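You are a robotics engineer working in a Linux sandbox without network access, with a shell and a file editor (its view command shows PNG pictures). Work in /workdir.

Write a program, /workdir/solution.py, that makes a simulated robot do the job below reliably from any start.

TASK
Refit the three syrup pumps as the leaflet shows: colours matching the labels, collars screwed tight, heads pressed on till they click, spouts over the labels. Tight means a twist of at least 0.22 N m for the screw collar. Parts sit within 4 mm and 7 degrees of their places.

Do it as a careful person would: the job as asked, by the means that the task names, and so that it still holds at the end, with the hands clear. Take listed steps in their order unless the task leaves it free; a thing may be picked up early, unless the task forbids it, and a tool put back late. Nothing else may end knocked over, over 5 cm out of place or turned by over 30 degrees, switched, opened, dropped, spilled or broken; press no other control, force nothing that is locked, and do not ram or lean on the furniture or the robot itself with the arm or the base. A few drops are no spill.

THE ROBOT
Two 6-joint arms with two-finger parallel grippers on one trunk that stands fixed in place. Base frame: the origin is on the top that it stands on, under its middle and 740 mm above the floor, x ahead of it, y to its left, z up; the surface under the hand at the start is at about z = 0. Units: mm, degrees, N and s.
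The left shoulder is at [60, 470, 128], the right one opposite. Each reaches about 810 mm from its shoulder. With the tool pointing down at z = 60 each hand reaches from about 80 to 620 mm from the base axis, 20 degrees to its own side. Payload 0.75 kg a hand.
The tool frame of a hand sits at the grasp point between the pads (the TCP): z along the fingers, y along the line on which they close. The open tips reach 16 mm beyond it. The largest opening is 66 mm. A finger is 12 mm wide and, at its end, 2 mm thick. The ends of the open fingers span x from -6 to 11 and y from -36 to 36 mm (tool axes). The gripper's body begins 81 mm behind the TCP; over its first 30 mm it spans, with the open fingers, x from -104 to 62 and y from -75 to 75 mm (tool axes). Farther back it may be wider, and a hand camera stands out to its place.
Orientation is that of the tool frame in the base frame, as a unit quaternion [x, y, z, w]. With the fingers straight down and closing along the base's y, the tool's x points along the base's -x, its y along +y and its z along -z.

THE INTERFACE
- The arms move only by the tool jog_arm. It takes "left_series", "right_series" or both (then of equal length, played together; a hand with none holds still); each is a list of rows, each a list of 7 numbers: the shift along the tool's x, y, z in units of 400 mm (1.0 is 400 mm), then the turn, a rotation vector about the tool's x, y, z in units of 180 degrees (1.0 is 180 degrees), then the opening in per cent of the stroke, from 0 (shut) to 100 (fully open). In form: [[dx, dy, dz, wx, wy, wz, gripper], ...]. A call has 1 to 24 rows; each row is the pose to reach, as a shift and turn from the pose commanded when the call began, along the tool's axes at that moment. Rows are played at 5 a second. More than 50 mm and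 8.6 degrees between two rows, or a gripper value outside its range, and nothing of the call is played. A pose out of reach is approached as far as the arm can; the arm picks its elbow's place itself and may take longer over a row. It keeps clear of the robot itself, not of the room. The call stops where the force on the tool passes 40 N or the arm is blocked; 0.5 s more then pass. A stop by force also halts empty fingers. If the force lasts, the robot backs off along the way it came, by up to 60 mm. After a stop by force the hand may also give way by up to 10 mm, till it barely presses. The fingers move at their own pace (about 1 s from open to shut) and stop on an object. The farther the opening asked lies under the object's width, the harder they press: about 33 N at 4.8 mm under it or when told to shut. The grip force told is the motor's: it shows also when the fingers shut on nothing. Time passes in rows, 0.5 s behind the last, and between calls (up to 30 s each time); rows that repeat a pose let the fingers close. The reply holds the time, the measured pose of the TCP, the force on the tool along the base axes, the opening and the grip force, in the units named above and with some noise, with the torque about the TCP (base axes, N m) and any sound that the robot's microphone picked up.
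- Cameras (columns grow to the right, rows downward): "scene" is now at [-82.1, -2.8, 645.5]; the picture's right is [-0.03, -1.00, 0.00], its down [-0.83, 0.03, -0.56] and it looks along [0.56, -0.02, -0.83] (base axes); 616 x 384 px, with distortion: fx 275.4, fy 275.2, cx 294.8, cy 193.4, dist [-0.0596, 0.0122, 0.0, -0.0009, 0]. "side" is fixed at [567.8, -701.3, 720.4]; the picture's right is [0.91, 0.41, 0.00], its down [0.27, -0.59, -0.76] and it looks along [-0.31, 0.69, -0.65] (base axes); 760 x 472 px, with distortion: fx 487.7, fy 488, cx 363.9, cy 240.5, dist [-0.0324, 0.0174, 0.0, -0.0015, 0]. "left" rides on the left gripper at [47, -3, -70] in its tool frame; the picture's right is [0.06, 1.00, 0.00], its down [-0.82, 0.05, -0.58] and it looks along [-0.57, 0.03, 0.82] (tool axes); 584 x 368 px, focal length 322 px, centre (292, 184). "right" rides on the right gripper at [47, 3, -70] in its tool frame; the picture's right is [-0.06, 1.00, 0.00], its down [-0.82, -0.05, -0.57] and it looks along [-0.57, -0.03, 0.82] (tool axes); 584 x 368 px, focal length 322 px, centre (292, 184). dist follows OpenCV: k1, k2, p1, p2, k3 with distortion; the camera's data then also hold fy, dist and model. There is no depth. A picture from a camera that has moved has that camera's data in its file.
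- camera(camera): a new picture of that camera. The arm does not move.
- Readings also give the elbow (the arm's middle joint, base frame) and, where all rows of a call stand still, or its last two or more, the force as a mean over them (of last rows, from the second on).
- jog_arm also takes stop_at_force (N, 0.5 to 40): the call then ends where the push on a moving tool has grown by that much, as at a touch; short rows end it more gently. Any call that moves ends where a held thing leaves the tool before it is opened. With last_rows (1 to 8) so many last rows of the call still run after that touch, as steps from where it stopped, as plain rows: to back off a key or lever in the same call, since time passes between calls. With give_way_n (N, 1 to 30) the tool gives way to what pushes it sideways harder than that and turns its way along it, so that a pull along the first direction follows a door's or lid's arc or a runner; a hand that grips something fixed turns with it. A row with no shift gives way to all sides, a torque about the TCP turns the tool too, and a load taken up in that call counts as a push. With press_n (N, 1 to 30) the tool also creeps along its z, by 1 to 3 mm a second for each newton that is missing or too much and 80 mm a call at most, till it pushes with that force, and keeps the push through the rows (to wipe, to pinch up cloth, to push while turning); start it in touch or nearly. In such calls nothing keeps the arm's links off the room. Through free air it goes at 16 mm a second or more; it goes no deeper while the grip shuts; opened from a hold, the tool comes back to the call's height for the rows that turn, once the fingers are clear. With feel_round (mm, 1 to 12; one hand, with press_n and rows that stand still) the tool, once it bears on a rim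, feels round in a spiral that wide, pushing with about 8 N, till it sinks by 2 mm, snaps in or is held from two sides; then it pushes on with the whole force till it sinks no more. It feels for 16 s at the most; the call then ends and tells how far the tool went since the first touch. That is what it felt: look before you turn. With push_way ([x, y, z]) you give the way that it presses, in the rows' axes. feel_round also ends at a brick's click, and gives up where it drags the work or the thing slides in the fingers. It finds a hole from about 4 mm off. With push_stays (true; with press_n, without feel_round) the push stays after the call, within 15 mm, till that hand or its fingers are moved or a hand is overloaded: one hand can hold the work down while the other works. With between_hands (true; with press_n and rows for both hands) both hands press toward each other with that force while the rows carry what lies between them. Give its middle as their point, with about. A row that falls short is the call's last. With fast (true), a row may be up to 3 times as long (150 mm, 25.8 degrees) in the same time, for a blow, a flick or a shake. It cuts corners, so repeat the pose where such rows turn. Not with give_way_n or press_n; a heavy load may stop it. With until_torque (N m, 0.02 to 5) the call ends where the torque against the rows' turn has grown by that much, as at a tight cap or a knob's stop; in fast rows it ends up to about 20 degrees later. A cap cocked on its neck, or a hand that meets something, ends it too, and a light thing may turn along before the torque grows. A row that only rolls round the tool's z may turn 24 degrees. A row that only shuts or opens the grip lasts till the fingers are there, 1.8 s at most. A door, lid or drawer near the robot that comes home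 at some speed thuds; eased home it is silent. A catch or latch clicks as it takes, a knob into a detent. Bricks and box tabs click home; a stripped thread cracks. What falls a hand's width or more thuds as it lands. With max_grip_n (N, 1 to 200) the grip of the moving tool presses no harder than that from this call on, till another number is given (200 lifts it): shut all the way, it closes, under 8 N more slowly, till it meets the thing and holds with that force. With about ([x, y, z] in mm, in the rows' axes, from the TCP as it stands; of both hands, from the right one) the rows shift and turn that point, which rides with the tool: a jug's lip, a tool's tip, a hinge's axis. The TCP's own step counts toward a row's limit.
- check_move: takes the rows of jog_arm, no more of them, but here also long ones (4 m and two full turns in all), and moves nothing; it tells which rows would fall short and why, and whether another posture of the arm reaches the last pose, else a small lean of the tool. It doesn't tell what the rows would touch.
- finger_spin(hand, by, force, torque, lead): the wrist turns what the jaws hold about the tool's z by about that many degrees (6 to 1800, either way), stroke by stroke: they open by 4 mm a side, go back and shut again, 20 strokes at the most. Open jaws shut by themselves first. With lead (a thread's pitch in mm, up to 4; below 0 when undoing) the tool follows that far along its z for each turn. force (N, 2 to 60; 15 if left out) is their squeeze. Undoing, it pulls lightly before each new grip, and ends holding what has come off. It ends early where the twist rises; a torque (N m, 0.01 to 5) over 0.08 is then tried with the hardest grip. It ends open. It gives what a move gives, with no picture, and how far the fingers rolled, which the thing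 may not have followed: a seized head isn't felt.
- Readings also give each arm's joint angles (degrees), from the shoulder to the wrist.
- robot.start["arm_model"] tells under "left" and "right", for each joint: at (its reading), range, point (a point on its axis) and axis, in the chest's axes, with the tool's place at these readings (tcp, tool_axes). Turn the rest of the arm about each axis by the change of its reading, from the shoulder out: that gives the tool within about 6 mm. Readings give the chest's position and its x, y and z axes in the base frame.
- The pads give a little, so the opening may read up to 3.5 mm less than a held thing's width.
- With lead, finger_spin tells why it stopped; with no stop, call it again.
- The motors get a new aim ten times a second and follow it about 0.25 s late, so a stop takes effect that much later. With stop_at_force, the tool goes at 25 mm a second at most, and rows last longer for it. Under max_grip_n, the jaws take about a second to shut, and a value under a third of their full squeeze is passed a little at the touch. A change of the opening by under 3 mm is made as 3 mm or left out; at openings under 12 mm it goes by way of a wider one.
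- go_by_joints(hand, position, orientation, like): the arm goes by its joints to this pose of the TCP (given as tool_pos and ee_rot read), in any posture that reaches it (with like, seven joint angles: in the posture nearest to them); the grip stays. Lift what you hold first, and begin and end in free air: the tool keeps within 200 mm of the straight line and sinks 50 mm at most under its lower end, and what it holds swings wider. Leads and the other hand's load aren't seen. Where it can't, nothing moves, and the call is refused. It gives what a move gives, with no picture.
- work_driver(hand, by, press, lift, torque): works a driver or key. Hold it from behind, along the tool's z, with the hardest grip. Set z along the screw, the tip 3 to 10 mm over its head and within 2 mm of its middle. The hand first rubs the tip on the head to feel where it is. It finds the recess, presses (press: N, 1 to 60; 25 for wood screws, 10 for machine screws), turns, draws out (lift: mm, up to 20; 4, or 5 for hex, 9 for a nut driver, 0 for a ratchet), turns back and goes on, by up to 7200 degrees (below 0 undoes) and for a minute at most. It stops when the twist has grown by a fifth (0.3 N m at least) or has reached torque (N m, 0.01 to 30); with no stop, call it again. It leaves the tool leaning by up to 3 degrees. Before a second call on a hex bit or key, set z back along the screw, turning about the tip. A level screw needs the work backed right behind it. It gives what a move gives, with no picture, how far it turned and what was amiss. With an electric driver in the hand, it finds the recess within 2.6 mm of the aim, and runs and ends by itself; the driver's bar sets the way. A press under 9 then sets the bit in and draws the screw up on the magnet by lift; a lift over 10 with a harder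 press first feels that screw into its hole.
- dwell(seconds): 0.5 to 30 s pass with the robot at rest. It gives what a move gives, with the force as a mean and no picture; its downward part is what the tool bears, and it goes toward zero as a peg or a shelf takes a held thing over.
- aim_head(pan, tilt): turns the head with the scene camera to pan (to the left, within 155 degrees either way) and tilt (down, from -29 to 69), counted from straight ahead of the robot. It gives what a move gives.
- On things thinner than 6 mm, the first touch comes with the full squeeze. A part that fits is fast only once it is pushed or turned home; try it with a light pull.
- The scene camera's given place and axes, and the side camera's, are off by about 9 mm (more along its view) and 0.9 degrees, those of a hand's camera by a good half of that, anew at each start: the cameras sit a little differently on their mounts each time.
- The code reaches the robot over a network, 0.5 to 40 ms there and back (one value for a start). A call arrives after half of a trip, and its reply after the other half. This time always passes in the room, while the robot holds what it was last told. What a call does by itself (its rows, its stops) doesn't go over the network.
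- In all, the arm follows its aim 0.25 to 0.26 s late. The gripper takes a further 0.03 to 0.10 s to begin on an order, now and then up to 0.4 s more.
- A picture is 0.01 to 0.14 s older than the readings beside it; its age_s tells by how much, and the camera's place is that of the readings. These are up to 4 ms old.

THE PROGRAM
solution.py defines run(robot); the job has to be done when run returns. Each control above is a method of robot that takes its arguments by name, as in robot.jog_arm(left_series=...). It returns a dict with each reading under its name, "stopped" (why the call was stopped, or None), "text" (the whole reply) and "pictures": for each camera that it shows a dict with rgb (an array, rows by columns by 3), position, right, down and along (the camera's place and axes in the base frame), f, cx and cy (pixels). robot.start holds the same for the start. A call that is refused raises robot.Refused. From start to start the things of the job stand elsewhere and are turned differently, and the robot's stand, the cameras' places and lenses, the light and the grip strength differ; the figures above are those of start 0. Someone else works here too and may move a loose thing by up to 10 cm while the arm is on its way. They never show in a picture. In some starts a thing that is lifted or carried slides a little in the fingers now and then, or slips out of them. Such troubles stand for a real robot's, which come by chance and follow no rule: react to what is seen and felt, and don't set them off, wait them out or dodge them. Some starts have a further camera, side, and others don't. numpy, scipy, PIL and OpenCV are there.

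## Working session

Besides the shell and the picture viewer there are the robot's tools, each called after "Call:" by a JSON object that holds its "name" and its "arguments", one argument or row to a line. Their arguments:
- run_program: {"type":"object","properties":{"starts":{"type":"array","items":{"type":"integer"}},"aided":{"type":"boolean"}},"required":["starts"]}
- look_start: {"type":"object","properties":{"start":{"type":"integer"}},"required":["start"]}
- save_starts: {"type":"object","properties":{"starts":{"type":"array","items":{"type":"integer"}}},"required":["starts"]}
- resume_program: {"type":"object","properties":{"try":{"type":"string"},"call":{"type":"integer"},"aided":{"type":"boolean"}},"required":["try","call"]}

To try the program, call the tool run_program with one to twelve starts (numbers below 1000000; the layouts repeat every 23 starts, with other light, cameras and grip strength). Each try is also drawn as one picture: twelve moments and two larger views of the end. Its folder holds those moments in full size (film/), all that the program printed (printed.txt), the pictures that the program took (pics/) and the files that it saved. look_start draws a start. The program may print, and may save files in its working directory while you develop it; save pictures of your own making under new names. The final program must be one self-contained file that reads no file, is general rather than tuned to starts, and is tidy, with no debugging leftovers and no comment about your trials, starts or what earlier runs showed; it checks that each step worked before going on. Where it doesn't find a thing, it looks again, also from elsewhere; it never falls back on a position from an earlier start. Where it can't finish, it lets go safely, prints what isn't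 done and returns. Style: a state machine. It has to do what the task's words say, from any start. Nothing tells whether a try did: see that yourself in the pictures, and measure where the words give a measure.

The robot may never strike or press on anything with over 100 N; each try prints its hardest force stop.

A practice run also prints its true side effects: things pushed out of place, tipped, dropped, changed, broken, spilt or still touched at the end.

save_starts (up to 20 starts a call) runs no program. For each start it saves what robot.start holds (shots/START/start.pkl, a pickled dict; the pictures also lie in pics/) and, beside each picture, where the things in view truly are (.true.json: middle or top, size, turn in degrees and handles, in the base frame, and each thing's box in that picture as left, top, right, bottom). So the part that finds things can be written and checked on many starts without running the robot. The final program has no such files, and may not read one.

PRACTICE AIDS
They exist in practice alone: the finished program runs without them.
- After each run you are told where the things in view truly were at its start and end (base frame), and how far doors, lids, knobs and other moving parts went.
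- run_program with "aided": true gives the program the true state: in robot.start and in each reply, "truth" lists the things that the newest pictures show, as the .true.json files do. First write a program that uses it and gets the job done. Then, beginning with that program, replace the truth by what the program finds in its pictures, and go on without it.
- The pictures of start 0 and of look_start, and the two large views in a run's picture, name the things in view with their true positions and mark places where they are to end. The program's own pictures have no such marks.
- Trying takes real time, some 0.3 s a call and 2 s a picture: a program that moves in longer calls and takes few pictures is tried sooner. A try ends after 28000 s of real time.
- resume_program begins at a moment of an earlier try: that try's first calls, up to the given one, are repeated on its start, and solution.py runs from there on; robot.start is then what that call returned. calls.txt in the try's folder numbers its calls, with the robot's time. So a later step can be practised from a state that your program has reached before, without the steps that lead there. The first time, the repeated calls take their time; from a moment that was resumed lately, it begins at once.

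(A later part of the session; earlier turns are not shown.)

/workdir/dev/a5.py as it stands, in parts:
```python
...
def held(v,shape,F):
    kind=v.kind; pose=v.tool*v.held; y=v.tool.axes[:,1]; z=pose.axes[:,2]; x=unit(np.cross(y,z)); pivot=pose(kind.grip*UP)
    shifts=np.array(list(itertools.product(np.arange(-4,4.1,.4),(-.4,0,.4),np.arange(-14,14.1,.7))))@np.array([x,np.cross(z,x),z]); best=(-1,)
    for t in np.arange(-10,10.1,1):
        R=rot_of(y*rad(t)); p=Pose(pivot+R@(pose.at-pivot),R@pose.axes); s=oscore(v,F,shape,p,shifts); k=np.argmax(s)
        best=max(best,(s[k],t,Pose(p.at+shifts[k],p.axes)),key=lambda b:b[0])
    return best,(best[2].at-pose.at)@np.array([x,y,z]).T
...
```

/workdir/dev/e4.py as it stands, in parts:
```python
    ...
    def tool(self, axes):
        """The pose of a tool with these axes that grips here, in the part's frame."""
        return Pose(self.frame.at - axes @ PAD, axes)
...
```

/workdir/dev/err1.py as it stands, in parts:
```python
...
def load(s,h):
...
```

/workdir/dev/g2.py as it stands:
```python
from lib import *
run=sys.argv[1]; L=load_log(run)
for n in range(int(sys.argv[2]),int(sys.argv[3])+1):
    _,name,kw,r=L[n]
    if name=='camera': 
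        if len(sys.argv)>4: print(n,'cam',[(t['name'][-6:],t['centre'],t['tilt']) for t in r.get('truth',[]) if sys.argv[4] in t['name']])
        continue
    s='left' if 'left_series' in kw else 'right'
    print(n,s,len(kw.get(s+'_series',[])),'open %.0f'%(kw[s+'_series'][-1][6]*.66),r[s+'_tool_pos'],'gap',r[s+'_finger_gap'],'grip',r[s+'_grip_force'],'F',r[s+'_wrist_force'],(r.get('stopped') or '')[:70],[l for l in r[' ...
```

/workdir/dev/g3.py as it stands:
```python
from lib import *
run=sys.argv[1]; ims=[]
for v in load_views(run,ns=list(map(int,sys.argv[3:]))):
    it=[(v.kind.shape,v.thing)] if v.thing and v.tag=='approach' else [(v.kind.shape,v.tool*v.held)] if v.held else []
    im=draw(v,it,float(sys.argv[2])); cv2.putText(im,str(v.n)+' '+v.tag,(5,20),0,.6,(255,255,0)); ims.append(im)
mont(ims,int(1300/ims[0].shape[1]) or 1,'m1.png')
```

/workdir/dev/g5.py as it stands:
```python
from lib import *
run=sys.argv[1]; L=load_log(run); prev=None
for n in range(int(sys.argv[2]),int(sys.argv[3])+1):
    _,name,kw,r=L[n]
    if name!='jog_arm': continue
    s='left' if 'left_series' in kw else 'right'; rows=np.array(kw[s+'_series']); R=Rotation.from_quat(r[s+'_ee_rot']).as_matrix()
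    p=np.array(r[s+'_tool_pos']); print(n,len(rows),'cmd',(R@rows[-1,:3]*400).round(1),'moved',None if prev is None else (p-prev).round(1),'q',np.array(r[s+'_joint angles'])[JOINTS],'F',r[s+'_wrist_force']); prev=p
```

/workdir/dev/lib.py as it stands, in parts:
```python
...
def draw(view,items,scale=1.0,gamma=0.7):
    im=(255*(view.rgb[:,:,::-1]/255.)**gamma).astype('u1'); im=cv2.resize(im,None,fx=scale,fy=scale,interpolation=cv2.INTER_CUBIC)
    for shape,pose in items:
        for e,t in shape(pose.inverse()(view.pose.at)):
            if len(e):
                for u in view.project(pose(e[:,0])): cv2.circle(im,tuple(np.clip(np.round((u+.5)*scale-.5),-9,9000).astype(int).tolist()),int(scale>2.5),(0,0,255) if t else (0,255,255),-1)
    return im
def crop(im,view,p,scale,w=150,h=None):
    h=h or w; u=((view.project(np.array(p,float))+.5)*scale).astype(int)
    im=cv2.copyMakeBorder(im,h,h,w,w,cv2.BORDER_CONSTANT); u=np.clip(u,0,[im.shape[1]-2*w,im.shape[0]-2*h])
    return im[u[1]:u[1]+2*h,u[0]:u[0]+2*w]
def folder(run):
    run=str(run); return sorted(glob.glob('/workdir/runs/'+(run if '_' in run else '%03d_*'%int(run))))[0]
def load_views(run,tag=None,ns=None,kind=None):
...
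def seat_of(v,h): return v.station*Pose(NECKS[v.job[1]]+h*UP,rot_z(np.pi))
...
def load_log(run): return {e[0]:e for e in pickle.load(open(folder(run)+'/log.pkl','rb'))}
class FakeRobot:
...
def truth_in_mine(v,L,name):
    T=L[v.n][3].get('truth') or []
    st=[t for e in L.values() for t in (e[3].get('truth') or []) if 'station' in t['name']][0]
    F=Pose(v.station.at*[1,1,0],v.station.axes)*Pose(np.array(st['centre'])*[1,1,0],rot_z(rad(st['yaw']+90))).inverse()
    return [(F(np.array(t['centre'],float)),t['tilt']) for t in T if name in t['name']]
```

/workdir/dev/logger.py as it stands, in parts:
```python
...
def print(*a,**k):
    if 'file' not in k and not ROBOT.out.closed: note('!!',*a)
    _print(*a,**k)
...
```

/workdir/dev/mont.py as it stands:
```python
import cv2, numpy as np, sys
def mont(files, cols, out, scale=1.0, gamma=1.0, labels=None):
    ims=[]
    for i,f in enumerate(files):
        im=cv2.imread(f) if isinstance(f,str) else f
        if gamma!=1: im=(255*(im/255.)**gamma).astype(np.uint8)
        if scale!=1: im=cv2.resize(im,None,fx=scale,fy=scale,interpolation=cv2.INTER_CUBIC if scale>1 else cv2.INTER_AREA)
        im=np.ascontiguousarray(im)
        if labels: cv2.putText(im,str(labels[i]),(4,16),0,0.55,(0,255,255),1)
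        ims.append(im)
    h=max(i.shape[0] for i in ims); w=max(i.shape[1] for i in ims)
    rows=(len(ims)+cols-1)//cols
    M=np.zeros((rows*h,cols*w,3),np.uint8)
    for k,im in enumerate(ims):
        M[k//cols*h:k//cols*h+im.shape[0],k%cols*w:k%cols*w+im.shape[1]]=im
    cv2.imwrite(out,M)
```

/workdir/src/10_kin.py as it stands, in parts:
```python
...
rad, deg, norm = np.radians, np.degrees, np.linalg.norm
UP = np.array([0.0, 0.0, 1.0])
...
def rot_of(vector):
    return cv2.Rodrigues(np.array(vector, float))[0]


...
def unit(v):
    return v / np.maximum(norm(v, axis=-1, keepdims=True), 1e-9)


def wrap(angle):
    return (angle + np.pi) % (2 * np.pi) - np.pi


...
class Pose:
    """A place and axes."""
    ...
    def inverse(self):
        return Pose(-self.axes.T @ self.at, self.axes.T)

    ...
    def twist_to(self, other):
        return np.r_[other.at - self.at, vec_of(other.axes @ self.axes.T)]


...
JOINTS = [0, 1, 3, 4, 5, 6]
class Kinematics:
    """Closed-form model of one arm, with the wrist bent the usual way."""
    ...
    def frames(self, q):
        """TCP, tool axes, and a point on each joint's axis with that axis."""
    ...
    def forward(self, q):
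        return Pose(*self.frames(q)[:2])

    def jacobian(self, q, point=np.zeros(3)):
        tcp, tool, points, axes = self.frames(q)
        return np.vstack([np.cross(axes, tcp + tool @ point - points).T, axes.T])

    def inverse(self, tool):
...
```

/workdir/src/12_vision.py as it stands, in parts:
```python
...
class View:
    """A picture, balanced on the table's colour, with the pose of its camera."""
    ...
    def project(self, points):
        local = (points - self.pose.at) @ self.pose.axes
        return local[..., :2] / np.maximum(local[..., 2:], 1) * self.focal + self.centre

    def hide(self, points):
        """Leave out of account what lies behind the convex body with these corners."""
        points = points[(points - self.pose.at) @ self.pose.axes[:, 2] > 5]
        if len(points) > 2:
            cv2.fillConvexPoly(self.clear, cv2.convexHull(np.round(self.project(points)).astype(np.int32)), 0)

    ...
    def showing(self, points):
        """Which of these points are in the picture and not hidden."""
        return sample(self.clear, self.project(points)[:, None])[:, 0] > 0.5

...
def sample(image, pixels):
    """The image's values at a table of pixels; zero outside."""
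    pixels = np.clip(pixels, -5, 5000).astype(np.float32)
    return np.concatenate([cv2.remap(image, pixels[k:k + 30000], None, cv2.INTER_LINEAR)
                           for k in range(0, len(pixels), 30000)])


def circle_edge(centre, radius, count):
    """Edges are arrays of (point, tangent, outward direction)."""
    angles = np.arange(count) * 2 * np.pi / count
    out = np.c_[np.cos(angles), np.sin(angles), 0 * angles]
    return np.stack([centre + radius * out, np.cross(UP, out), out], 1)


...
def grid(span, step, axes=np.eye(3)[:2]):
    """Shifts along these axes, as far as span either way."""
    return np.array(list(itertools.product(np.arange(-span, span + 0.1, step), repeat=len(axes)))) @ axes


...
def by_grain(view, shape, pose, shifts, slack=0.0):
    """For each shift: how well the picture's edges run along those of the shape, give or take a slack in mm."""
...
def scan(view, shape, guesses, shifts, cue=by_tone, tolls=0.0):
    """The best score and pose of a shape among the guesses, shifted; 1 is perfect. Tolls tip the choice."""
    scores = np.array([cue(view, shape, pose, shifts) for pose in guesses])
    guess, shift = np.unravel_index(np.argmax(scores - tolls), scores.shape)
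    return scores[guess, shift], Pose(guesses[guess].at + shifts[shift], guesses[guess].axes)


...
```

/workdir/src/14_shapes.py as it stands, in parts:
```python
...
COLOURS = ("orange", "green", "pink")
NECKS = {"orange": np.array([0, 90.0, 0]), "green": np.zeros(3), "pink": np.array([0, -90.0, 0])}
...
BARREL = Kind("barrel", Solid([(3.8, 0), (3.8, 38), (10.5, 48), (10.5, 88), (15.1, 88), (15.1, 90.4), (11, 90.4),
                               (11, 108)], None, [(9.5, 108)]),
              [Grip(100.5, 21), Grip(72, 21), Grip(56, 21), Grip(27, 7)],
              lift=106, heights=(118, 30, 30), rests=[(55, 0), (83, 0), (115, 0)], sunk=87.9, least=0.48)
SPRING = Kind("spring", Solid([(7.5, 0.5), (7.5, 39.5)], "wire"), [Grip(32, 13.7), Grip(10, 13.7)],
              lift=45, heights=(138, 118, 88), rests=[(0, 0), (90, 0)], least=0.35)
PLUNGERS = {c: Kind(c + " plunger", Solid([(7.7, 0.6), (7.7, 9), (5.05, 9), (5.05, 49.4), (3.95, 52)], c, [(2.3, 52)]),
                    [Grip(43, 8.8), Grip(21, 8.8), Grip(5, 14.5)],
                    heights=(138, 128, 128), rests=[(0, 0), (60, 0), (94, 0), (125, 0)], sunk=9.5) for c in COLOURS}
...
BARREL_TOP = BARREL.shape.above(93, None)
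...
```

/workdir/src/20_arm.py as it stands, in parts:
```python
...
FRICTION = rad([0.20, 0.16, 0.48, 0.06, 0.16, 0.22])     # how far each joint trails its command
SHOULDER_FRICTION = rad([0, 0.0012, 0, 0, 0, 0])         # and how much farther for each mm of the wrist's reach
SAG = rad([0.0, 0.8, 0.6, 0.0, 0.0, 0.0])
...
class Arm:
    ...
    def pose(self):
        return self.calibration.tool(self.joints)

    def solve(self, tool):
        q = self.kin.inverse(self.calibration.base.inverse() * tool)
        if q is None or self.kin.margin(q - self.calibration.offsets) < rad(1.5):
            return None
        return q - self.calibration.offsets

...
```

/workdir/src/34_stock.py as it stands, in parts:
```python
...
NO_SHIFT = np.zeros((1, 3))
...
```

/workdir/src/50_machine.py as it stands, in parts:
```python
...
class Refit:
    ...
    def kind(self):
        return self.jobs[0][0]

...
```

```bash
cd /workdir/dev && cat > t5.py <<'E'
from lib import *
def series(run):
    L=load_log(run); st=FakeRobot().start; out=[]
    for side in('left','right'):
        kin=Kinematics(st,side); cmd=None; qp=None
        for n in sorted(L):
            _,name,kw,r=L[n]
            if name!='jog_arm': continue
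            q=rad(np.array(r[side+'_joint angles'])[JOINTS]); jac=kin.jacobian(q)[:3]; miss=np.array(r[side+'_tool_pos'])-kin.forward(q).at
            q=q+np.linalg.solve(jac.T@jac+np.eye(6)*4e4,jac.T@miss)
            if side+'_series' not in kw:
                if cmd is None: cmd=kin.forward(q-SAG); qp=q
                continue
            if cmd is None: cmd=kin.forward(q); qp=q; rows=None
            else:
                rows=np.array(kw[side+'_series']); qs=[kin.inverse(cmd*Pose(x[:3]*400,rot_of(x[3:6]*np.pi))) for x in np.vstack([np.zeros(7),rows])]
                cmd=cmd*Pose(rows[-1,:3]*400,rot_of(rows[-1,3:6]*np.pi))
            if r.get('stopped') or 'reach' in r['text']: cmd=kin.forward(q); out.append(None)
            elif rows is not None and all(x is not None for x in qs):
                out.append(dict(run=run,n=n,side=side,q=q,qp=qp,c=np.array(qs),F=np.array(r[side+'_wrist_force']),kin=kin,gap=r[side+'_finger_gap'],probe='stop_at_force' in kw))
            qp=q
    return out
if __name__=='__main__':
  for d in series('022_start12'):
    if d and 451<=d['n']<=468: print(d['n'],'dq',deg(d['q']-d['qp'])[:5],'cmd-q',deg(wrap(d['c'][-1]-d['q']))[:5])
E
python3 t5.py
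```

```text
451 dq [  75.44   50.29 -103.49  -43.09   54.9 ] cmd-q [-0.5   0.42 -1.17 -0.08  0.69]
453 dq [-9.77 -1.32  0.69  2.18 -3.5 ] cmd-q [-0.42  0.97 -1.11 -0.4  -0.07]
455 dq [ 0.71 -0.29  3.38 -0.6  -3.03] cmd-q [ 0.05 -0.43 -0.29 -0.32  0.16]
456 dq [ 0.01  0.19 -0.11  0.3  -0.1 ] cmd-q [ 0.11  1.08 -1.19 -0.42  0.76]
457 dq [ 0.01  0.14 -1.28 -0.09  1.89] cmd-q [ 0.19 -0.67  0.99 -0.68 -0.81]
458 dq [ 0.27 -1.68  5.13 -0.91 -5.57] cmd-q [-0.03  0.1   0.76 -0.09  0.09]
459 dq [ 0.06  0.4   0.78 -0.58 -0.42] cmd-q [-0.09  3.16  1.39  1.14  1.34]
460 dq [-0.04  0.05 -0.01 -0.02 -0.19] cmd-q [-0.06  1.58  0.88  0.07  0.54]
461 dq [-0.1   0.06  0.34 -0.49 -0.49] cmd-q [0.05 4.13 2.34 1.28 1.72]
462 dq [ 0.01  0.04 -0.02 -0.2   0.01] cmd-q [-0.04  1.58  0.92  0.27  0.53]
463 dq [-0.38  3.09 -7.21  2.51  7.29] cmd-q [-0.21  0.37 -1.3  -0.12  0.84]
465 dq [ 0.33 -1.44  0.24 -0.11 -0.88] cmd-q [ 0.11 -1.87  1.61 -0.59 -0.76]
466 dq [ 0.   -1.37  3.25 -0.31 -2.11] cmd-q [-0.38 -1.18  0.34 -0.62  0.04]
467 dq [ 0.01  0.63 -1.3  -0.1   1.09] cmd-q [-0.5   0.37 -0.42 -0.54 -0.02]
468 dq [-0.08 -1.19  3.8  -0.29 -3.11] cmd-q [-0.51 -0.81  0.63 -0.41 -0.39]
```

```bash
cd /workdir/dev && cat > t6.py <<'E'
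from t5 import *
R=[]
for run in [r for r in sorted(os.listdir('/workdir/runs')) if r[:3] in('022','021')]:
    S=series(run)
    for a,b in zip(S,S[1:]):
        if a and b and b['n']-a['n']<=2 and a['side']==b['side'] and abs(b['q']-b['qp']).max()<rad(8) and norm(b['F'])<7 and norm(a['F'])<7 and len(b['c'])<9:
            da,db=deg(a['q']-a['qp']),deg(b['q']-b['qp']); d=deg(wrap(b['c'][-1]-b['c'][0]))-db
            R.append((deg(b['q'][2]),da,db,d,norm((b['kin'].frames(b['q'])[2][3]-b['kin'].shoulder)[:2])))
for lo,hi in((20,45),(45,55),(55,65),(65,80),(80,100),(100,120),(120,170)):
    r=[x for x in R if lo<=x[0]<hi]; s='%d-%d n=%d'%(lo,hi,len(r))
    for j in (0,1,2,4):
        same=np.array([x[3][j]*np.sign(x[2][j]) for x in r if min(abs(x[1][j]),abs(x[2][j]))>.15 and x[1][j]*x[2][j]>0])
        flip=np.array([x[3][j]*np.sign(x[2][j])/2 for x in r if min(abs(x[1][j]),abs(x[2][j]))>.15 and x[1][j]*x[2][j]<0])
        s+=' | j%d same %.2f+-%.2f flip %.2f+-%.2f'%(j,same.mean() if len(same) else 0,same.std() if len(same) else 0,flip.mean() if len(flip) else 0,flip.std() if len(flip) else 0)
    print(s)
E
python3 t6.py
```

```text
20-45 n=94 | j0 same -0.03+-0.09 flip 0.18+-0.04 | j1 same -0.18+-0.62 flip 0.72+-0.27 | j2 same 0.07+-0.85 flip 0.55+-0.46 | j4 same -0.13+-0.52 flip 0.16+-0.30
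45-55 n=184 | j0 same -0.12+-0.19 flip 0.15+-0.08 | j1 same -0.14+-0.53 flip 0.68+-0.23 | j2 same -0.15+-0.75 flip 0.36+-0.35 | j4 same -0.13+-0.48 flip 0.07+-0.24
55-65 n=207 | j0 same 0.14+-0.66 flip 0.16+-0.07 | j1 same -0.10+-0.43 flip 0.61+-0.16 | j2 same -0.16+-0.42 flip 0.38+-0.22 | j4 same -0.13+-0.33 flip -0.02+-0.18
65-80 n=258 | j0 same -0.05+-0.18 flip 0.17+-0.06 | j1 same 0.01+-0.48 flip 0.59+-0.15 | j2 same -0.16+-0.41 flip 0.45+-0.17 | j4 same -0.14+-0.33 flip 0.04+-0.16
80-100 n=565 | j0 same -0.12+-0.27 flip 0.18+-0.11 | j1 same -0.08+-0.21 flip 0.54+-0.17 | j2 same -0.09+-0.31 flip 0.39+-0.14 | j4 same -0.09+-0.29 flip -0.00+-0.15
100-120 n=87 | j0 same -0.10+-0.30 flip 0.26+-0.05 | j1 same -0.05+-0.19 flip 0.50+-0.16 | j2 same -0.08+-0.28 flip 0.32+-0.20 | j4 same 0.00+-0.30 flip -0.07+-0.09
120-170 n=346 | j0 same -0.08+-0.24 flip 0.15+-0.20 | j1 same -0.07+-0.23 flip 0.38+-0.14 | j2 same 0.01+-0.24 flip 0.38+-0.15 | j4 same 0.01+-0.29 flip -0.01+-0.13
```

```bash
cd /workdir/dev && cat > t6.py <<'E'
from t5 import *
R=[]
for run in [r for r in sorted(os.listdir('/workdir/runs')) if r[:3] in('022','021')]:
    S=series(run)
    for a,b in zip(S,S[1:]):
        if a and b and b['n']-a['n']<=2 and a['side']==b['side'] and abs(b['q']-b['qp']).max()<rad(8) and norm(b['F'])<7 and norm(a['F'])<7 and len(b['c'])<9:
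            kin=b['kin']; da,db=deg(a['q']-a['qp']),deg(b['q']-b['qp'])
            if abs(db).max()<.3 or abs(a['gap']-b['gap'])>1: continue
            fr=FRICTION+SHOULDER_FRICTION*norm((kin.frames(b['q'])[2][3]-kin.shoulder)[:2])
            sure=np.minimum(abs(da),abs(db))>.12
            ca=a['q']+fr*np.sign(da)-SAG; cb=b['q']+fr*np.sign(db)-SAG
            want=kin.forward(b['c'][0]).inverse()*kin.forward(b['c'][-1]); got=kin.forward(ca)*want
            e=got.twist_to(kin.forward(cb)); rdir=unit((kin.forward(b['q']).at-kin.shoulder)*[1,1,0])
            if sure[1:3].all(): R.append((deg(b['q'][2]),(da*db<0)[1],(da*db<0)[2],e[:3]@rdir,e[2],norm(deg(e[3:])),b['probe'],len(b['c'])-1,db[1],db[2],run,b['n']))
pickle.dump(R,open('R.pkl','wb'))
for lo,hi in((20,45),(45,55),(55,65),(65,80),(80,100),(100,170)):
    s='%d-%d'%(lo,hi)
    for fl in((0,0),(1,0),(0,1),(1,1)):
        r=np.array([x[3:6] for x in R if lo<=x[0]<hi and x[1:3]==fl]).reshape(-1,3)
        s+=' | %s n=%d r %.1f z %.1f a %.1f'%(fl,len(r),*np.sqrt((r**2).mean(0))) if len(r) else ' | -'
    print(s)
E
python3 t6.py
```

```text
20-45 | (0, 0) n=23 r 1.8 z 6.1 a 0.8 | (1, 0) n=2 r 2.7 z 2.1 a 0.8 | (0, 1) n=2 r 0.7 z 2.1 a 0.9 | (1, 1) n=33 r 1.2 z 5.7 a 0.7
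45-55 | (0, 0) n=43 r 1.6 z 4.2 a 0.6 | - | (0, 1) n=12 r 2.1 z 2.9 a 0.6 | (1, 1) n=58 r 1.2 z 2.7 a 0.5
55-65 | (0, 0) n=26 r 1.4 z 3.2 a 0.7 | (1, 0) n=10 r 1.3 z 6.8 a 0.9 | (0, 1) n=9 r 0.8 z 1.5 a 0.5 | (1, 1) n=28 r 1.4 z 2.8 a 0.6
65-80 | (0, 0) n=30 r 1.6 z 4.5 a 0.6 | (1, 0) n=16 r 1.0 z 1.1 a 0.4 | (0, 1) n=11 r 1.5 z 1.3 a 0.5 | (1, 1) n=37 r 1.5 z 2.7 a 0.4
80-100 | (0, 0) n=80 r 0.8 z 1.1 a 0.4 | (1, 0) n=24 r 1.0 z 2.4 a 0.5 | (0, 1) n=32 r 1.0 z 2.1 a 0.5 | (1, 1) n=41 r 1.1 z 3.2 a 0.6
100-170 | (0, 0) n=122 r 0.8 z 1.0 a 0.4 | (1, 0) n=67 r 1.2 z 1.6 a 0.4 | (0, 1) n=23 r 2.2 z 2.1 a 0.5 | (1, 1) n=12 r 2.6 z 3.4 a 0.8
```

```bash
cd /workdir/dev && W=130 ./nt 022_start17 400 446 "station"; python3 g2.py 022_start17 404 446 "collar" | grep cam | sed 's/(.collar., \[[0-9.]*, -[0-9][0-9][0-9].0, 18.0\], 0)//g' | cut -c1-140; cat > t7.py <<'E'
import glob,re,sys,collections
C=collections.defaultdict(list)
for f in sorted(glob.glob('/workdir/runs/%s_*/notes.txt'%sys.argv[1])):
    k=0
    for l in open(f):
        if '== choose' in l and len(l.split())>3: job=l.split('choose')[1].split()[-2]
        if re.match(r'\d+ mouth \[',l): k+=1
        if '== release' in l or "doesn't go in" in l: C[job].append(k); k=0
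for j,v in C.items(): print(j,''.join(map(str,v)))
E
python3 t7.py '02[12]'
```

```text
400 == pick
401 gripped 28.80 [ 0.9 -1.   5.6]
405 held 0.42 0.58 [1.2 0.2 0. ] [ 0.4  0.4 -0.5]
405 guide 0.56 127 0.74 [0.2 1.5 0. ]
407 held 0.40 0.56 [ 0.2 -0.1 -0.3] [0.  0.3 0. ]
407 guide 0.00 0 0.00 [-3. -3.  0.]
410 mouth [-0.6  0.4  5.1] [0.2 1.5 0. ]
411 in -2 [ 1.8 -1.5  9.7] [-0.5 -0.6  0.2] STOP
413 held 0.42 0.58 [ 1.2  0.1 -0.9] [-0.1  2.8  0.1]
413 guide 0.00 0 0.00 [-3. -3.  0.]
416 mouth [-0.5 -0.2  5.8] [0.2 1.5 0. ]
417 in -2 [0.  1.9 9.7] [-0.3 -0.6  1.3] STOP
419 held 0.46 0.55 [0.4 0.2 0. ] [-0.2  1.4  0.4]
419 guide 0.00 0 0.00 [-3. -3.  0.]
420 mouth [1.2 1.  3.1] [0.2 1.5 0. ]
421 in -2 [2.5 5.  9.2] [-0.3 -0.2  0.9] STOP
423 held 0.47 0.61 [ 0.9  0.1 -0.6] [-0.1  2.2 -0.2]
423 guide 0.00 0 0.00 [-3. -3.  0.]
424 mouth [-1.  -2.   4.5] [0.2 1.5 0. ]
425 in -2 [-1.   3.9  9.7] [ 1.5 -0.1  2.8] STOP
427 held 0.50 0.69 [ 0.3  0.  -0.5] [0.1 1.  0.2]
427 guide 0.00 0 0.00 [-3. -3.  0.]
430 mouth [-1.4  0.9  4.7] [0.2 1.5 0. ]
431 in -2 [-1.2  5.7  9.7] [ 0.  -0.4  1.5] STOP
433 held 0.47 0.66 [ 0.7  0.1 -0.7] [-0.   1.7 -0. ]
433 guide 0.00 0 0.00 [-3. -3.  0.]
436 mouth [ 3.7 -1.8  3.2] [0.2 1.5 0. ]
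437 in -2 [0.6 1.1 7.9] [-0.2 -0.9 -0.4] STOP
440 mouth seen 0.07
440 on pump 0.60 114 0.63
440 sits [ 0.2  0.2 10.   0.   0.   0. ]
440 == screw
446 stroke 0.00 39.80 [ -0.1  -0.1 119.8] [-0.4  1.8  1.8]
405 cam [, ('collar', [235.0, 90.0, 124.0], 0), ('collar', [136.0, -52.0, 214.0], 0)]
407 cam [, ('collar', [235.0, 90.0, 124.0], 0), ('collar', [238.0, -3.0, 205.0], 0)]
413 cam [, ('collar', [235.0, 90.0, 124.0], 0), ('collar', [235.0, 1.0, 211.0], 3)]
419 cam [, ('collar', [235.0, 90.0, 124.0], 0), ('collar', [234.0, 1.0, 211.0], 2)]
423 cam [, ('collar', [235.0, 90.0, 124.0], 0), ('collar', [235.0, 2.0, 210.0], 3)]
427 cam [, ('collar', [235.0, 90.0, 124.0], 0), ('collar', [234.0, -1.0, 208.0], 1)]
433 cam [, ('collar', [235.0, 90.0, 124.0], 0), ('collar', [233.0, 1.0, 210.0], 2)]
440 cam [, ('collar', [235.0, 90.0, 124.0], 0), ('collar', [235.0, 0.0, 133.0], 0)]
443 cam [, ('collar', [235.0, 90.0, 124.0], 0), ('collar', [235.0, 0.0, 133.0], 0)]
barrel 11111112111111111111111111111
spring 11111122111111111111111111
plunger 611211111211111111111
collar 111111111113112167
head 88111111111111111111
```

```bash
cd /workdir/dev && cat > t8.py <<'E'
from lib import *
for run in [r for r in sorted(os.listdir('/workdir/runs')) if r[:3] in sys.argv[1].split()]:
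    L=load_log(run); out=[]; k=0
    for l in open(folder(run)+'/notes.txt'):
        if '== choose' in l and len(l.split())>3: job=l.split('choose')[1].split()[-2:]
        if ' plan ' in l: side='left' if 'left' in l else 'right'
        m=re.match(r'(\d+) mouth \[(.*?)\]',l)
        if m:
            k+=1
            if k==1: q=L[int(m[1])][3][side+'_joint angles']
        if ('== release' in l or "doesn't go in" in l) and k:
            if q[3]<60 or k>1: out.append('%s/%s %s %.0f x%d'%(*job,side[0],q[3],k))
            k=0
    print(run,out)
E
python3 t8.py "022 021"; n=$(grep "get tight" ../runs/022_start14/notes.txt | cut -d' ' -f1); W=110 ./nt 022_start14 $((n-50)) $((n+25)) "station\|mouth"
```

```text
021_start10 ['barrel/green l 48 x1', 'spring/green l 50 x1']
021_start11 ['barrel/green l 56 x1']
021_start6 ['barrel/green l 48 x2', 'spring/green l 55 x1', 'plunger/orange l 88 x6', 'plunger/green l 59 x1', 'plunger/pink l 46 x1']
021_start9 ['spring/green l 66 x2', 'spring/pink l 52 x2']
022_start12 ['barrel/green l 58 x1', 'barrel/pink l 46 x1', 'spring/green l 57 x1', 'spring/pink l 53 x1', 'plunger/orange l 90 x2', 'plunger/green l 57 x1', 'plunger/pink l 44 x1', 'collar/green r 49 x1', 'head/orange r 38 x8', 'head/orange r 39 x8', 'head/green r 51 x1']
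022_start13 ['barrel/pink l 46 x1', 'spring/green l 57 x1', 'spring/pink l 44 x1', 'plunger/green l 58 x1', 'plunger/pink l 46 x1', 'collar/orange r 35 x1', 'collar/green r 59 x1', 'head/green r 50 x1']
022_start14 ['barrel/green l 58 x1', 'barrel/pink l 50 x1', 'spring/green l 60 x1', 'spring/pink l 53 x1', 'plunger/orange l 81 x2', 'plunger/green l 58 x1', 'plunger/pink l 47 x1', 'collar/orange r 38 x1', 'collar/green r 55 x1', 'head/orange r 46 x1', 'head/green r 56 x1']
022_start15 ['barrel/green l 56 x1', 'barrel/pink l 51 x1', 'spring/green l 49 x1', 'spring/pink l 45 x1', 'plunger/green l 58 x1', 'plunger/pink l 43 x1', 'collar/pink r 77 x3', 'head/orange r 29 x1', 'head/green r 60 x1']
022_start16 ['barrel/green l 49 x1', 'barrel/pink l 48 x1', 'spring/green l 58 x1', 'spring/pink l 47 x1', 'plunger/green l 60 x1', 'plunger/pink l 49 x1', 'collar/orange r 49 x1', 'collar/green r 51 x1', 'collar/pink l 88 x2', 'head/orange r 44 x1']
022_start17 ['barrel/green l 50 x1', 'barrel/pink l 51 x1', 'spring/green l 48 x1', 'plunger/green l 59 x1', 'plunger/pink l 50 x1', 'collar/orange r 41 x1', 'collar/green r 85 x6', 'collar/pink r 78 x7', 'head/orange r 44 x1', 'head/green r 55 x1']
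387 held 0.54 0.62 [-0.1  0.3  0.7] [0.  0.4 0.1]
387 guide 0.71 148 0.80 [0.8 0.  0. ]
389 held 0.49 0.58 [ 0.1 -0.1 -0.1] [ 0.1  0.2 -0. ]
389 guide 0.44 38 0.58 [1.6 3.3 0. ]
392 in -2 [1.  0.2 6.7] [0.1 0.6 1.3] STOP
395 on pump 0.45 98 0.43
395 sits [ 0.8 -0.4 18.6  0.   0.  -0. ]
395 == screw
402 stroke 0.00 38.80 [ -0.5  -0.2 117.8] [-0.1 -0.5  0. ]
403 turned 7.00 [0.2 0.5 2.7] 0.05 None
404 turned 162.80 [1.6 0.  6.5] 0.05 None
409 stroke 325.40 39.80 [  1.3  -0.9 119.4] [1.1 2.  0.8]
410 turned 6.20 [1.2 2.8 0.7] 0.04 None
411 turned 163.00 [0.1 1.4 1.7] 0.02 None
416 stroke 651.90 40.80 [  0.2  -0.1 120.3] [ 1.6  4.3 -0.5]
417 turned 6.60 [ 3.6  4.5 -0.4] 0.09 None
418 turned 163.10 [2.4 2.8 0.1] 0.05 None
423 stroke 978.10 40.80 [  0.5   0.3 120.4] [ 0.7  2.3 -1.8]
424 turned 6.10 [-0.5  0.7 -2.2] 0.07 None
425 turned 162.90 [ 1.7  1.1 -2.2] 0.08 None
431 stroke 1304.30 40.60 [ -0.1  -0.3 120.4] [ 1.4  3.5 -0.1]
432 turned 6.70 [3.8 6.3 0.6] 0.02 None
433 turned 163.10 [ 3.4  6.3 -0.5] 0.08 None
435 !! screw: the collar doesn't get tight
435 == recover
438 on pump 0.46 84 0.38
438 sits [ 0.1 -0.3  2.1  0.   0.   0. ]
438 == screw
443 stroke 0.00 39.80 [ -0.1  -0.4 121.7] [1.3 2.6 0.2]
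444 >> stopped in row 15 (right hand): the torque grew by the amount asked; the commanded pose is now the meas
444 turned -55.60 [1.1 1.9 2. ] -0.24 stopped in row 15 (right hand): the torque grew by the amount asked; the
445 creep -55.60 0.08
446 creep -54.50 0.23
447 creep -53.80 0.23
448 creep -53.10 0.29
449 creep -52.20 0.36
450 creep -52.00 0.25
451 creep -51.40 0.39
452 creep -51.20 0.28
453 creep -50.40 0.44
454 creep -50.20 0.33
455 creep -49.40 0.51
456 creep -49.20 0.37
459 on pump 0.61 126 0.52
459 sits [ 0.  -0.2  1.3  0.   0.  -0. ]
459 plan orange head orange [ 404.6 -306.9   -0.1] 13.37 right [ 0.  0. 20.] [-0.3 -0.3 -0.9] None
```

```bash
cd /workdir/dev && W=150 ./nt 022_start12 605 650 "station\|mouth\|see "; grep "!!" ../runs/022_start17/notes.txt | cut -c1-70
```

```text
605 !! insert: the orange head doesn't go in
605 == recover
609 held 0.14 0.21 [-2.7 -0.8  0.3] [ 1.  -7.3  0.9]
609 guide 0.00 0 0.00 [-3. -3.  0.]
612 in 13.00 [-0.4  1.4 12.3] [1.1 2.  0.2] None
613 in -2 [-1.6  0.5 -0.4] [0.8 1.2 2.7] None
615 plan orange head orange [ 354.1 -364.6    0.9] 8.19 right [ 0.  0. 20.] [-0.3 -0.3 -0.9] None
617 sighted 0.33 0.22 [-15.8   7.5  -0.3   0.    0.   -6.8]
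617 !! approach: the orange head isn't where it was
617 == recover
619 == search
621 plan orange head orange [ 328.4 -353.4   -0.1] 6.15 right [ 0.  0. 20.] [-0.3 -0.3 -0.9] None
623 sighted 0.50 0.28 [ 1.9 -4.9 -0.7  0.   0.   5.8]
623 !! approach: the orange head isn't where it was
623 == recover
625 == search
629 hints orange head [(np.float64(0.4), array([ 334., -359.,    0.])), (np.float64(0.4), array([ 334., -359.,    0.])), (np.float64(0.24), array([ 29
631 located orange head [(np.float64(0.54), 20), (np.float64(0.73), 85), (np.float64(0.48), 84), (np.float64(0.56), 163)]
633 located orange head [(np.float64(0.47), 14), (np.float64(0.8), 84), (np.float64(0.47), 86), (np.float64(0.48), 168)]
635 located orange head [(np.float64(0.45), 13), (np.float64(0.71), 85), (np.float64(0.41), 86), (np.float64(0.42), 166)]
635 inspected [ 334.  -358.6    0. ] 0.71
635 plan orange head orange [ 332.8 -370.5   13.8] 25.19 right [32.  0. 16.] [-0. -1.  0.] None
635 stray [ 334.  -358.6   14.8] 85.23 truth ([314.0, -359.0, 10.0], 84)
638 sighted 0.68 0.68 [ 0.7 -0.1 -1.2  0.3  1.5 -0.6]
640 second 0.72 [ 1.6  0.3 -0.8  0.1 -2.3  0.9]
643 >> stopped in row 2 (right hand): the force on the tool passed its limit at 41 N (the readings are from after the stop); the commanded pose is now
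643 !! approach: the right arm didn't get there: stopped in row 2 (right hand): the force on the tool passed its limit at 41 N (the readings are from 
643 == recover
646 plan orange head orange [ 335.5 -370.4   11.5] 28.68 right [0. 0. 5.] [ 0.2 -1.   0. ] None
646 stray [ 336.6 -358.5   12.6] 84.75 truth ([314.0, -359.0, 10.0], 84)
649 sighted 0.78 0.69 [-2.8  0.6  0.7  0.6  1.3 -0.6]
68 !! approach: the barrel isn't where it was
150 !! carry: the left hand lost its load
158 !! check: the spring isn't on the orange pump
231 !! approach: the left arm didn't get there: stopped in row 2 (left
637 !! All three pumps are refitted.
637 !! calls 637 real 981 cpu 79
```

```bash
cd /workdir/dev && python3 g2.py 022_start12 638 644 "orange pump head"| cut -c1-200; python3 g5.py 022_start12 639 643;  W=150 ./nt 022_start17 143 160 "station\|mouth\|see "; W=150 ./nt 022_start17 205 245 "station\|mouth\|see "; python3 g2.py 022_start17 226 232 "spring"| cut -c1-200; python3 g3.py 022_start12 1.1 640; cp m1.png m2.png; python3 g3.py 022_start17 1.1 227 228 229; python3 -c "
from mont import mont; import cv2
a=cv2.imread('m1.png'); mont([cv2.imread('m2.png')[:,:642],a[:405,:642]],2,'m1.png')"
```

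```text
638 cam [('p head', [314.0, -359.0, 10.0], 84)]
639 right 5 open 16 [301.6, -353.3, 32.5] gap 16.0 grip 0.1 F [-0.2, 1.3, 0.9]  []
640 cam [('p head', [314.0, -359.0, 10.0], 84)]
641 right 6 open 16 [305.8, -352.5, 18.6] gap 16.3 grip 1.1 F [-7.2, -2.1, 21.0]  []
642 right 2 open 16 [305.8, -352.3, 18.6] gap 16.7 grip 2.0 F [-14.7, -6.6, 23.1]  []
643 right 2 open 16 [305.8, -352.6, 18.7] gap 16.0 grip 0.6 F [0.0, -1.4, 3.6] stopped in row 2 (right hand): the force on the tool passed its limit  []
644 right 3 open 16 [305.8, -352.6, 18.7] gap 16.0 grip 0.6 F [-0.9, -0.1, 2.8]  []
639 5 cmd [  3.6   0.2 -36.5] moved None q [ 29.2  -8.6 141.7  -7.7  37.   37. ] F [-0.2, 1.3, 0.9]
641 6 cmd [  5.2   3.2 -15.8] moved [  4.2   0.8 -13.9] q [ 29.9  -7.  144.6 -12.1  29.3  41.4] F [-7.2, -2.1, 21.0]
642 2 cmd [7.6 2.4 1.9] moved [0.  0.2 0. ] q [ 29.8  -7.  144.6 -11.8  29.3  40.8] F [-14.7, -6.6, 23.1]
643 2 cmd [ 0.9  0.2 -2.3] moved [ 0.  -0.3  0.1] q [ 29.8  -7.  144.5 -11.8  29.5  40.6] F [0.0, -1.4, 3.6]
144 holder board 28 0.88 [-0.2  0.  -0. ]
144 sighted 0.62 0.66 [ 0.1 -1.7  0.   0.   0.  -0.1]
146 second 0.69 [ 0.3 -0.6  0.1  0.   0.  -1.8]
147 == pick
148 gripped 13.60 [-1.2  0.4  2.3]
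150 >> heard: thud
150 >> stopped in row 6 (left hand): the held thing left the tool; the commanded pose is now the measured one
150 !! carry: the left hand lost its load
150 == recover
153 coils 33.96 False
155 coils 14.87 0.08
158 coils 12.87 0.18
158 !! check: the spring isn't on the orange pump
158 == recover
160 plan spring orange [233.4 341.4  13. ] 0.01 left [ 0.  0. 32.] [-0. -0. -1.] None
206 coils 14.25 0.19
211 coils 14.71 0.32
211 sits [0. 0. 0. 0. 0. 0.]
211 == search
216 slots []
216 slots [('spring', 0.44), ('green plunger', 0.83), ('orange plunger', 0.65), ('pink plunger', 0.73)]
216 hints spring [(np.float64(0.55), array([217., 202.,   0.])), (np.float64(0.54), array([221., 191.,   0.])), (np.float64(0.54), array([218., 200., 
218 located spring [(np.float64(0.43), 16), (np.float64(0.56), 97)]
220 located spring [(np.float64(0.24), 10), (np.float64(0.53), 92)]
223 located spring [(np.float64(0.23), 3), (np.float64(0.52), 93)]
223 inspected [219.2 194.8   0. ] 0.52
223 plan spring pink [213.1 213.6  22.9] 21.30 left [ 0.  0. 10.] [0.9 0.3 0.3] None
223 stray [219.2 194.8  21.6] 93.83 truth ([218.0, 197.0, 20.0], 90)
226 sighted 0.65 0.59 [ 0.1  0.3 -0.9 -0.5  0.6 -0. ]
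228 second 0.50 [ 0.3 -1.4 -2.8 -3.5 -1.6  0.1]
231 >> stopped in row 2 (left hand): the force on the tool passed its limit at 40 N (the readings are from after the stop); the commanded pose is now 
231 !! approach: the left arm didn't get there: stopped in row 2 (left hand): the force on the tool passed its limit at 40 N (the readings are from af
231 == recover
234 plan spring pink [225.8 174.5  18.8] 25.93 left [ 0.  0. 10.] [-0.7  0.6 -0.3] None
234 stray [219.8 193.3  18.7] 90.21 truth ([219.0, 196.0, 20.0], 90)
236 sighted 0.59 0.48 [ 1.9 -0.9 -0.7 -0.3  0.1 -0.6]
238 second 0.43 [-0.3  0.4 -0.9  1.1  0.4  0.1]
241 == pick
242 gripped 13.60 [0.1 1.5 3.4]
243 == present
243 meeting [249.2  17.1 294.6] [ 0.1 -0.1 -1. ] 8.85
226 cam [('spring', [236.0, 89.0, 108.0], 0), ('spring', [235.0, 1.0, 108.0], 0), ('spring', [218.0, 197.0, 20.0], 90)]
227 left 4 open 24 [217.4, 208.8, 47.2] gap 23.6 grip 0.1 F [1.1, -0.5, 1.2]  []
228 cam [('spring', [236.0, 89.0, 108.0], 0), ('spring', [235.0, 1.0, 108.0], 0), ('spring', [218.0, 197.0, 20.0], 90)]
229 left 6 open 24 [217.0, 207.2, 32.5] gap 23.2 grip 0.1 F [-3.8, 4.3, 15.5]  []
230 left 2 open 24 [217.1, 206.9, 32.3] gap 22.8 grip 0.0 F [-7.3, 13.5, 23.8]  []
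231 left 2 open 24 [217.0, 206.3, 32.9] gap 23.6 grip 0.0 F [0.4, 1.6, 4.2] stopped in row 2 (left hand): the force on the tool passed its limit a []
232 left 3 open 24 [217.0, 206.3, 33.0] gap 23.6 grip 0.1 F [0.4, -0.9, 3.4]  []
```

View /workdir/dev/m1.png

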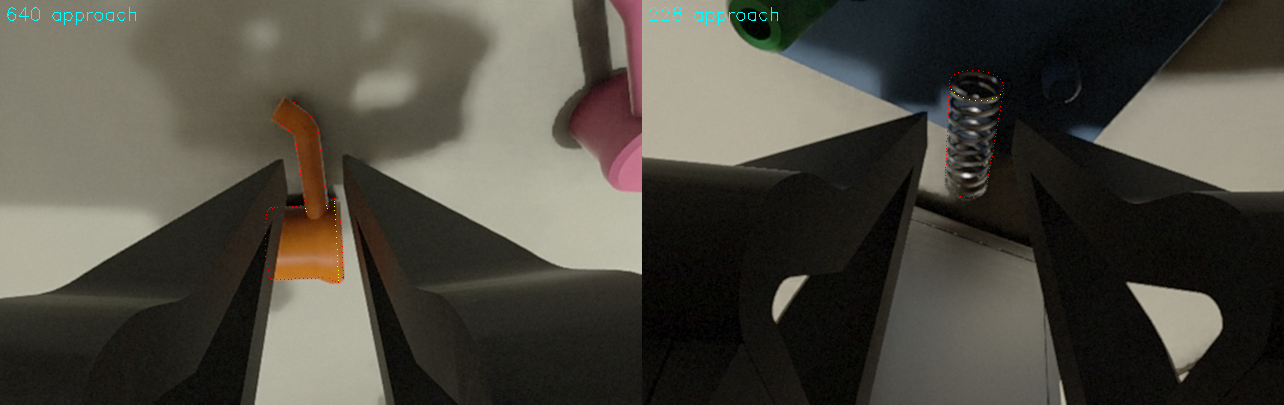

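```bash
cd /workdir/dev && cat > t2.py <<'E'
from lib import *
ims=[]
for run in sorted(os.listdir('/workdir/runs')):
  if run[:3] in('022','021'):
    L=load_log(run)
    for v in load_views(run,'check',kind='spring'):
        s=seat_of(v,BARREL.seat); shifts=np.array(list(itertools.product((-1,0,1),(-1,0,1),np.arange(-3,6,.7))))
        mouth,b=scan(v,BARREL_TOP,[s],shifts,by_grain); slant=deg(np.arccos(unit(v.pose.at-b(108*UP))[2]))
        T=[c for c,t in truth_in_mine(v,L,'spring') if norm(c-seat_of(v,108).at)<8]
        if slant<28 and mouth>.5:
            c=by_grain(v,coils_in_barrel,b,NO_SHIFT,1.0)[0]
            im=np.ascontiguousarray(crop(draw(v,[],2.2),v,b(108*UP),2.2,64)); cv2.putText(im,'%s %.0f %.2f'%('P' if T else 'A',slant,c),(2,12),0,.45,(0,255,255)); ims.append((c,im))
mont([im for c,im in sorted(ims,key=first)],10,'m1.png')
E
python3 t2.py
```

```text
(no output)
```

View /workdir/dev/m1.png

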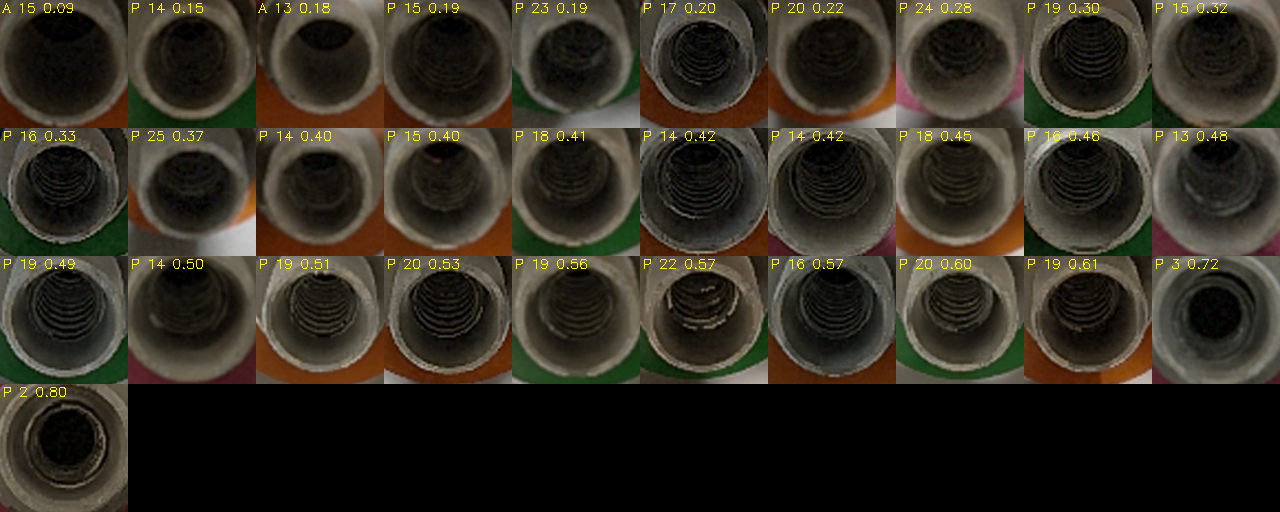

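```bash
cd /workdir/dev && cat > t9.py <<'E'
from lib import *
D=[]
for run in sorted(os.listdir('/workdir/runs')):
  if run[:3] in('022','021'):
    L=load_log(run)
    for v in load_views(run,'check carry insert'):
        if v.kind not in(BARREL,SPRING,*PLUNGERS.values()) or (v.tag=='check' and v.kind not in(BARREL,SPRING)): continue
        if v.held: v.hide(v.tool(v.held(v.kind.shape.skin)))
        for c in COLOURS:
            s=v.station*Pose(NECKS[c]+30*UP); slant=deg(np.arccos(unit(v.pose.at-s(108*UP))[2]))
            if slant>27 or norm(v.pose.at-s(108*UP))>220 or v.showing(s(circle_edge(108*UP,11,12)[:,0])).mean()<1: continue
            T=lambda name,h:any(norm(p-s.at-(h-30)*UP)<8 for p,t in truth_in_mine(v,L,name))
            if not T('barrel',84) or T('plunger',154): continue
            shifts=np.array(list(itertools.product((-1,0,1),(-1,0,1),np.arange(-3,6,.7))))
            mouth,b=scan(v,BARREL_TOP,[s],shifts,by_grain)
            if mouth>.5: D.append((v,b,slant,T('spring',108),run))
print(len(D),sum(d[3] for d in D))
pickle.dump([(v.rgb,v.pose.at,v.pose.axes,v.focal,v.centre,b.at,b.axes,s,t,r) for v,b,s,t,r in D],open('coil.pkl','wb'))
E
python3 t9.py; cat > t10.py <<'E'
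from lib import *
D=[]
for rgb,at,ax,f,c,ba,bx,s,t,r in pickle.load(open('coil.pkl','rb')):
    D.append((View(dict(rgb=rgb,position=at,right=ax[:,0],down=ax[:,1],along=ax[:,2],f=f[0],cx=c[0]+.5,cy=c[1]+.5)),Pose(ba,bx),s,t,r))
def ridge(v,b,w=1.3,rim=7.5,zs=(95,96,97,98)):
    eye=b.inverse()(v.pose.at); best=-9
    for z in zs:
      for sh in grid(2,.5):
        if norm(sh)>2.3: continue
        E=circle_edge(z*UP+sh,6.8,60); p=E[:,0]; rays=eye-p; m=p+rays*(108-z)/rays[:,2:]
        E=E[norm(m[:,:2],axis=1)<rim]
        if len(E)<15: continue
        I=sample(np.log(v.light+.02),v.project(b(E[:,0][None]+E[:,2][None]*np.array([-w,0,w])[:,None,None])))
        d=I[1]-(I[0]+I[2])/2
        best=max(best,np.median(d))
    return best
if __name__=='__main__':
  for name,f in dict(grain=lambda v,b:by_grain(v,coils_in_barrel,b,NO_SHIFT,1.0)[0],r13=ridge,r10=lambda v,b:ridge(v,b,1.0),r7=lambda v,b:ridge(v,b,1.0,7)).items():
    S=np.array([(f(v,b),t,s) for v,b,s,t,r in D]); P=np.sort(S[S[:,1]>0,0]); A=np.sort(S[S[:,1]==0,0])
    print(name,'P',P[:7],np.median(P).round(2),'A',np.median(A).round(2),A[-7:])
E
python3 t10.py
```

```text
57 31
grain P [0.18 0.19 0.2  0.22 0.22 0.28 0.31] 0.43 A 0.12 [0.2  0.2  0.22 0.34 0.35 0.36 0.41]
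r13 P [0.11 0.14 0.16 0.19 0.19 0.21 0.24] 0.32 A 0.03 [0.05 0.07 0.1  0.1  0.1  0.16 0.17]
r10 P [0.11 0.12 0.15 0.19 0.19 0.2  0.22] 0.27 A 0.03 [0.06 0.07 0.09 0.1  0.1  0.12 0.15]
r7 P [0.11 0.13 0.15 0.19 0.2  0.23 0.25] 0.29 A 0.03 [0.06 0.07 0.1  0.1  0.11 0.14 0.16]
```

```bash
cd /workdir/dev && cat > t11.py <<'E'
from t10 import *
S=[(ridge(v,b,1.0),t,s,v,b) for v,b,s,t,r in D]
ims=[]
for x,t,s,v,b in sorted([x for x in S if not x[1]],key=first)[-7:]+sorted([x for x in S if x[1]],key=first)[:3]:
    im=np.ascontiguousarray(crop(draw(v,[],2.2,.6),v,b(108*UP),2.2,64)); cv2.putText(im,'%s %.0f %.2f'%('P' if t else 'A',s,x),(2,12),0,.45,(0,255,255)); ims.append(im)
mont(ims,10,'m1.png')
E
python3 t11.py
```

```text
(no output)
```

View /workdir/dev/m1.png

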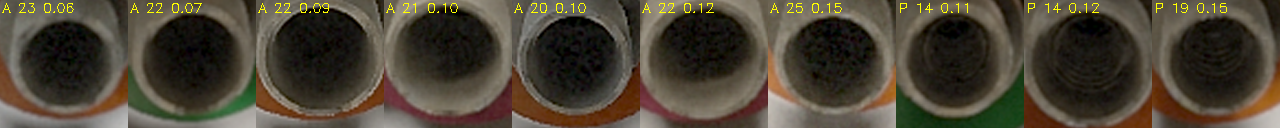

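```bash
cd /workdir/dev && cat > t11.py <<'E'
from t10 import *
def ridge2(v,b,w,rim,fn,zs=(95,96,97,98)):
    eye=b.inverse()(v.pose.at); best=-9
    for z in zs:
      for sh in grid(2,.5):
        if norm(sh)>2.3: continue
        E=circle_edge(z*UP+sh,6.8,60); p=E[:,0]; rays=eye-p; m=p+rays*(108-z)/rays[:,2:]
        E=E[norm(m[:,:2],axis=1)<rim]
        if len(E)<20: continue
        best=max(best,fn(sample(v.light,v.project(b(E[:,0][None]+E[:,2][None]*np.array([-w,0,w])[:,None,None])))))
    return best
F=dict(mean=lambda I:(I[1].mean()-(I[0].mean()+I[2].mean())/2)/(I[1].mean()+.05),mx=lambda I:(I[1].mean()-max(I[0].mean(),I[2].mean()))/(I[1].mean()+.05),
 share=lambda I:np.mean(I[1]>np.maximum(I[0],I[2])), t=lambda I:(lambda d:d.mean()/(d.std()+1e-6))(I[1]-(I[0]+I[2])/2),tm=lambda I:(lambda d:d.mean()/(d.std()+1e-6))(I[1]-np.maximum(I[0],I[2])))
for name,fn in F.items():
  for w in(.8,1.1):
    S=np.array([(ridge2(v,b,w,7.5,fn),t,s) for v,b,s,t,r in D]); P=np.sort(S[S[:,1]>0,0]); A=np.sort(S[S[:,1]==0,0])
    print(name,w,'P',P[:6],np.median(P).round(2),'A',np.median(A).round(2),A[-6:])
E
python3 t11.py
```

```text
mean 0.8 P [0.06 0.07 0.07 0.09 0.11 0.11] 0.16 A 0.01 [0.03 0.03 0.03 0.03 0.05 0.06]
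mean 1.1 P [0.06 0.09 0.09 0.11 0.12 0.12] 0.18 A 0.0 [0.02 0.02 0.02 0.03 0.06 0.07]
mx 0.8 P [0.01 0.03 0.05 0.06 0.06 0.06] 0.13 A -0.04 [-0.02 -0.02 -0.02 -0.01 -0.01  0.04]
mx 1.1 P [-0.01  0.    0.02  0.04  0.04  0.04] 0.14 A -0.07 [-0.04 -0.04 -0.04 -0.03 -0.02  0.03]
share 0.8 P [0.53 0.58 0.59 0.59 0.6  0.61] 0.69 A 0.27 [0.36 0.38 0.4  0.4  0.42 0.52]
share 1.1 P [0.5  0.55 0.56 0.59 0.61 0.61] 0.71 A 0.26 [0.35 0.36 0.36 0.39 0.41 0.5 ]
t 0.8 P [0.54 0.65 0.75 0.82 0.83 0.86] 1.15 A 0.25 [0.51 0.52 0.54 0.7  0.83 1.54]
t 1.1 P [0.47 0.62 0.65 0.76 0.77 0.79] 1.04 A 0.1 [0.25 0.49 0.5  0.52 0.75 1.69]
tm 0.8 P [-0.07 -0.07 -0.03  0.02  0.11  0.18] 0.42 A -0.6 [-0.48 -0.45 -0.45 -0.44 -0.34  0.02]
tm 1.1 P [-0.16 -0.07 -0.06 -0.06 -0.05  0.03] 0.45 A -0.62 [-0.5  -0.5  -0.48 -0.44 -0.43 -0.05]
```

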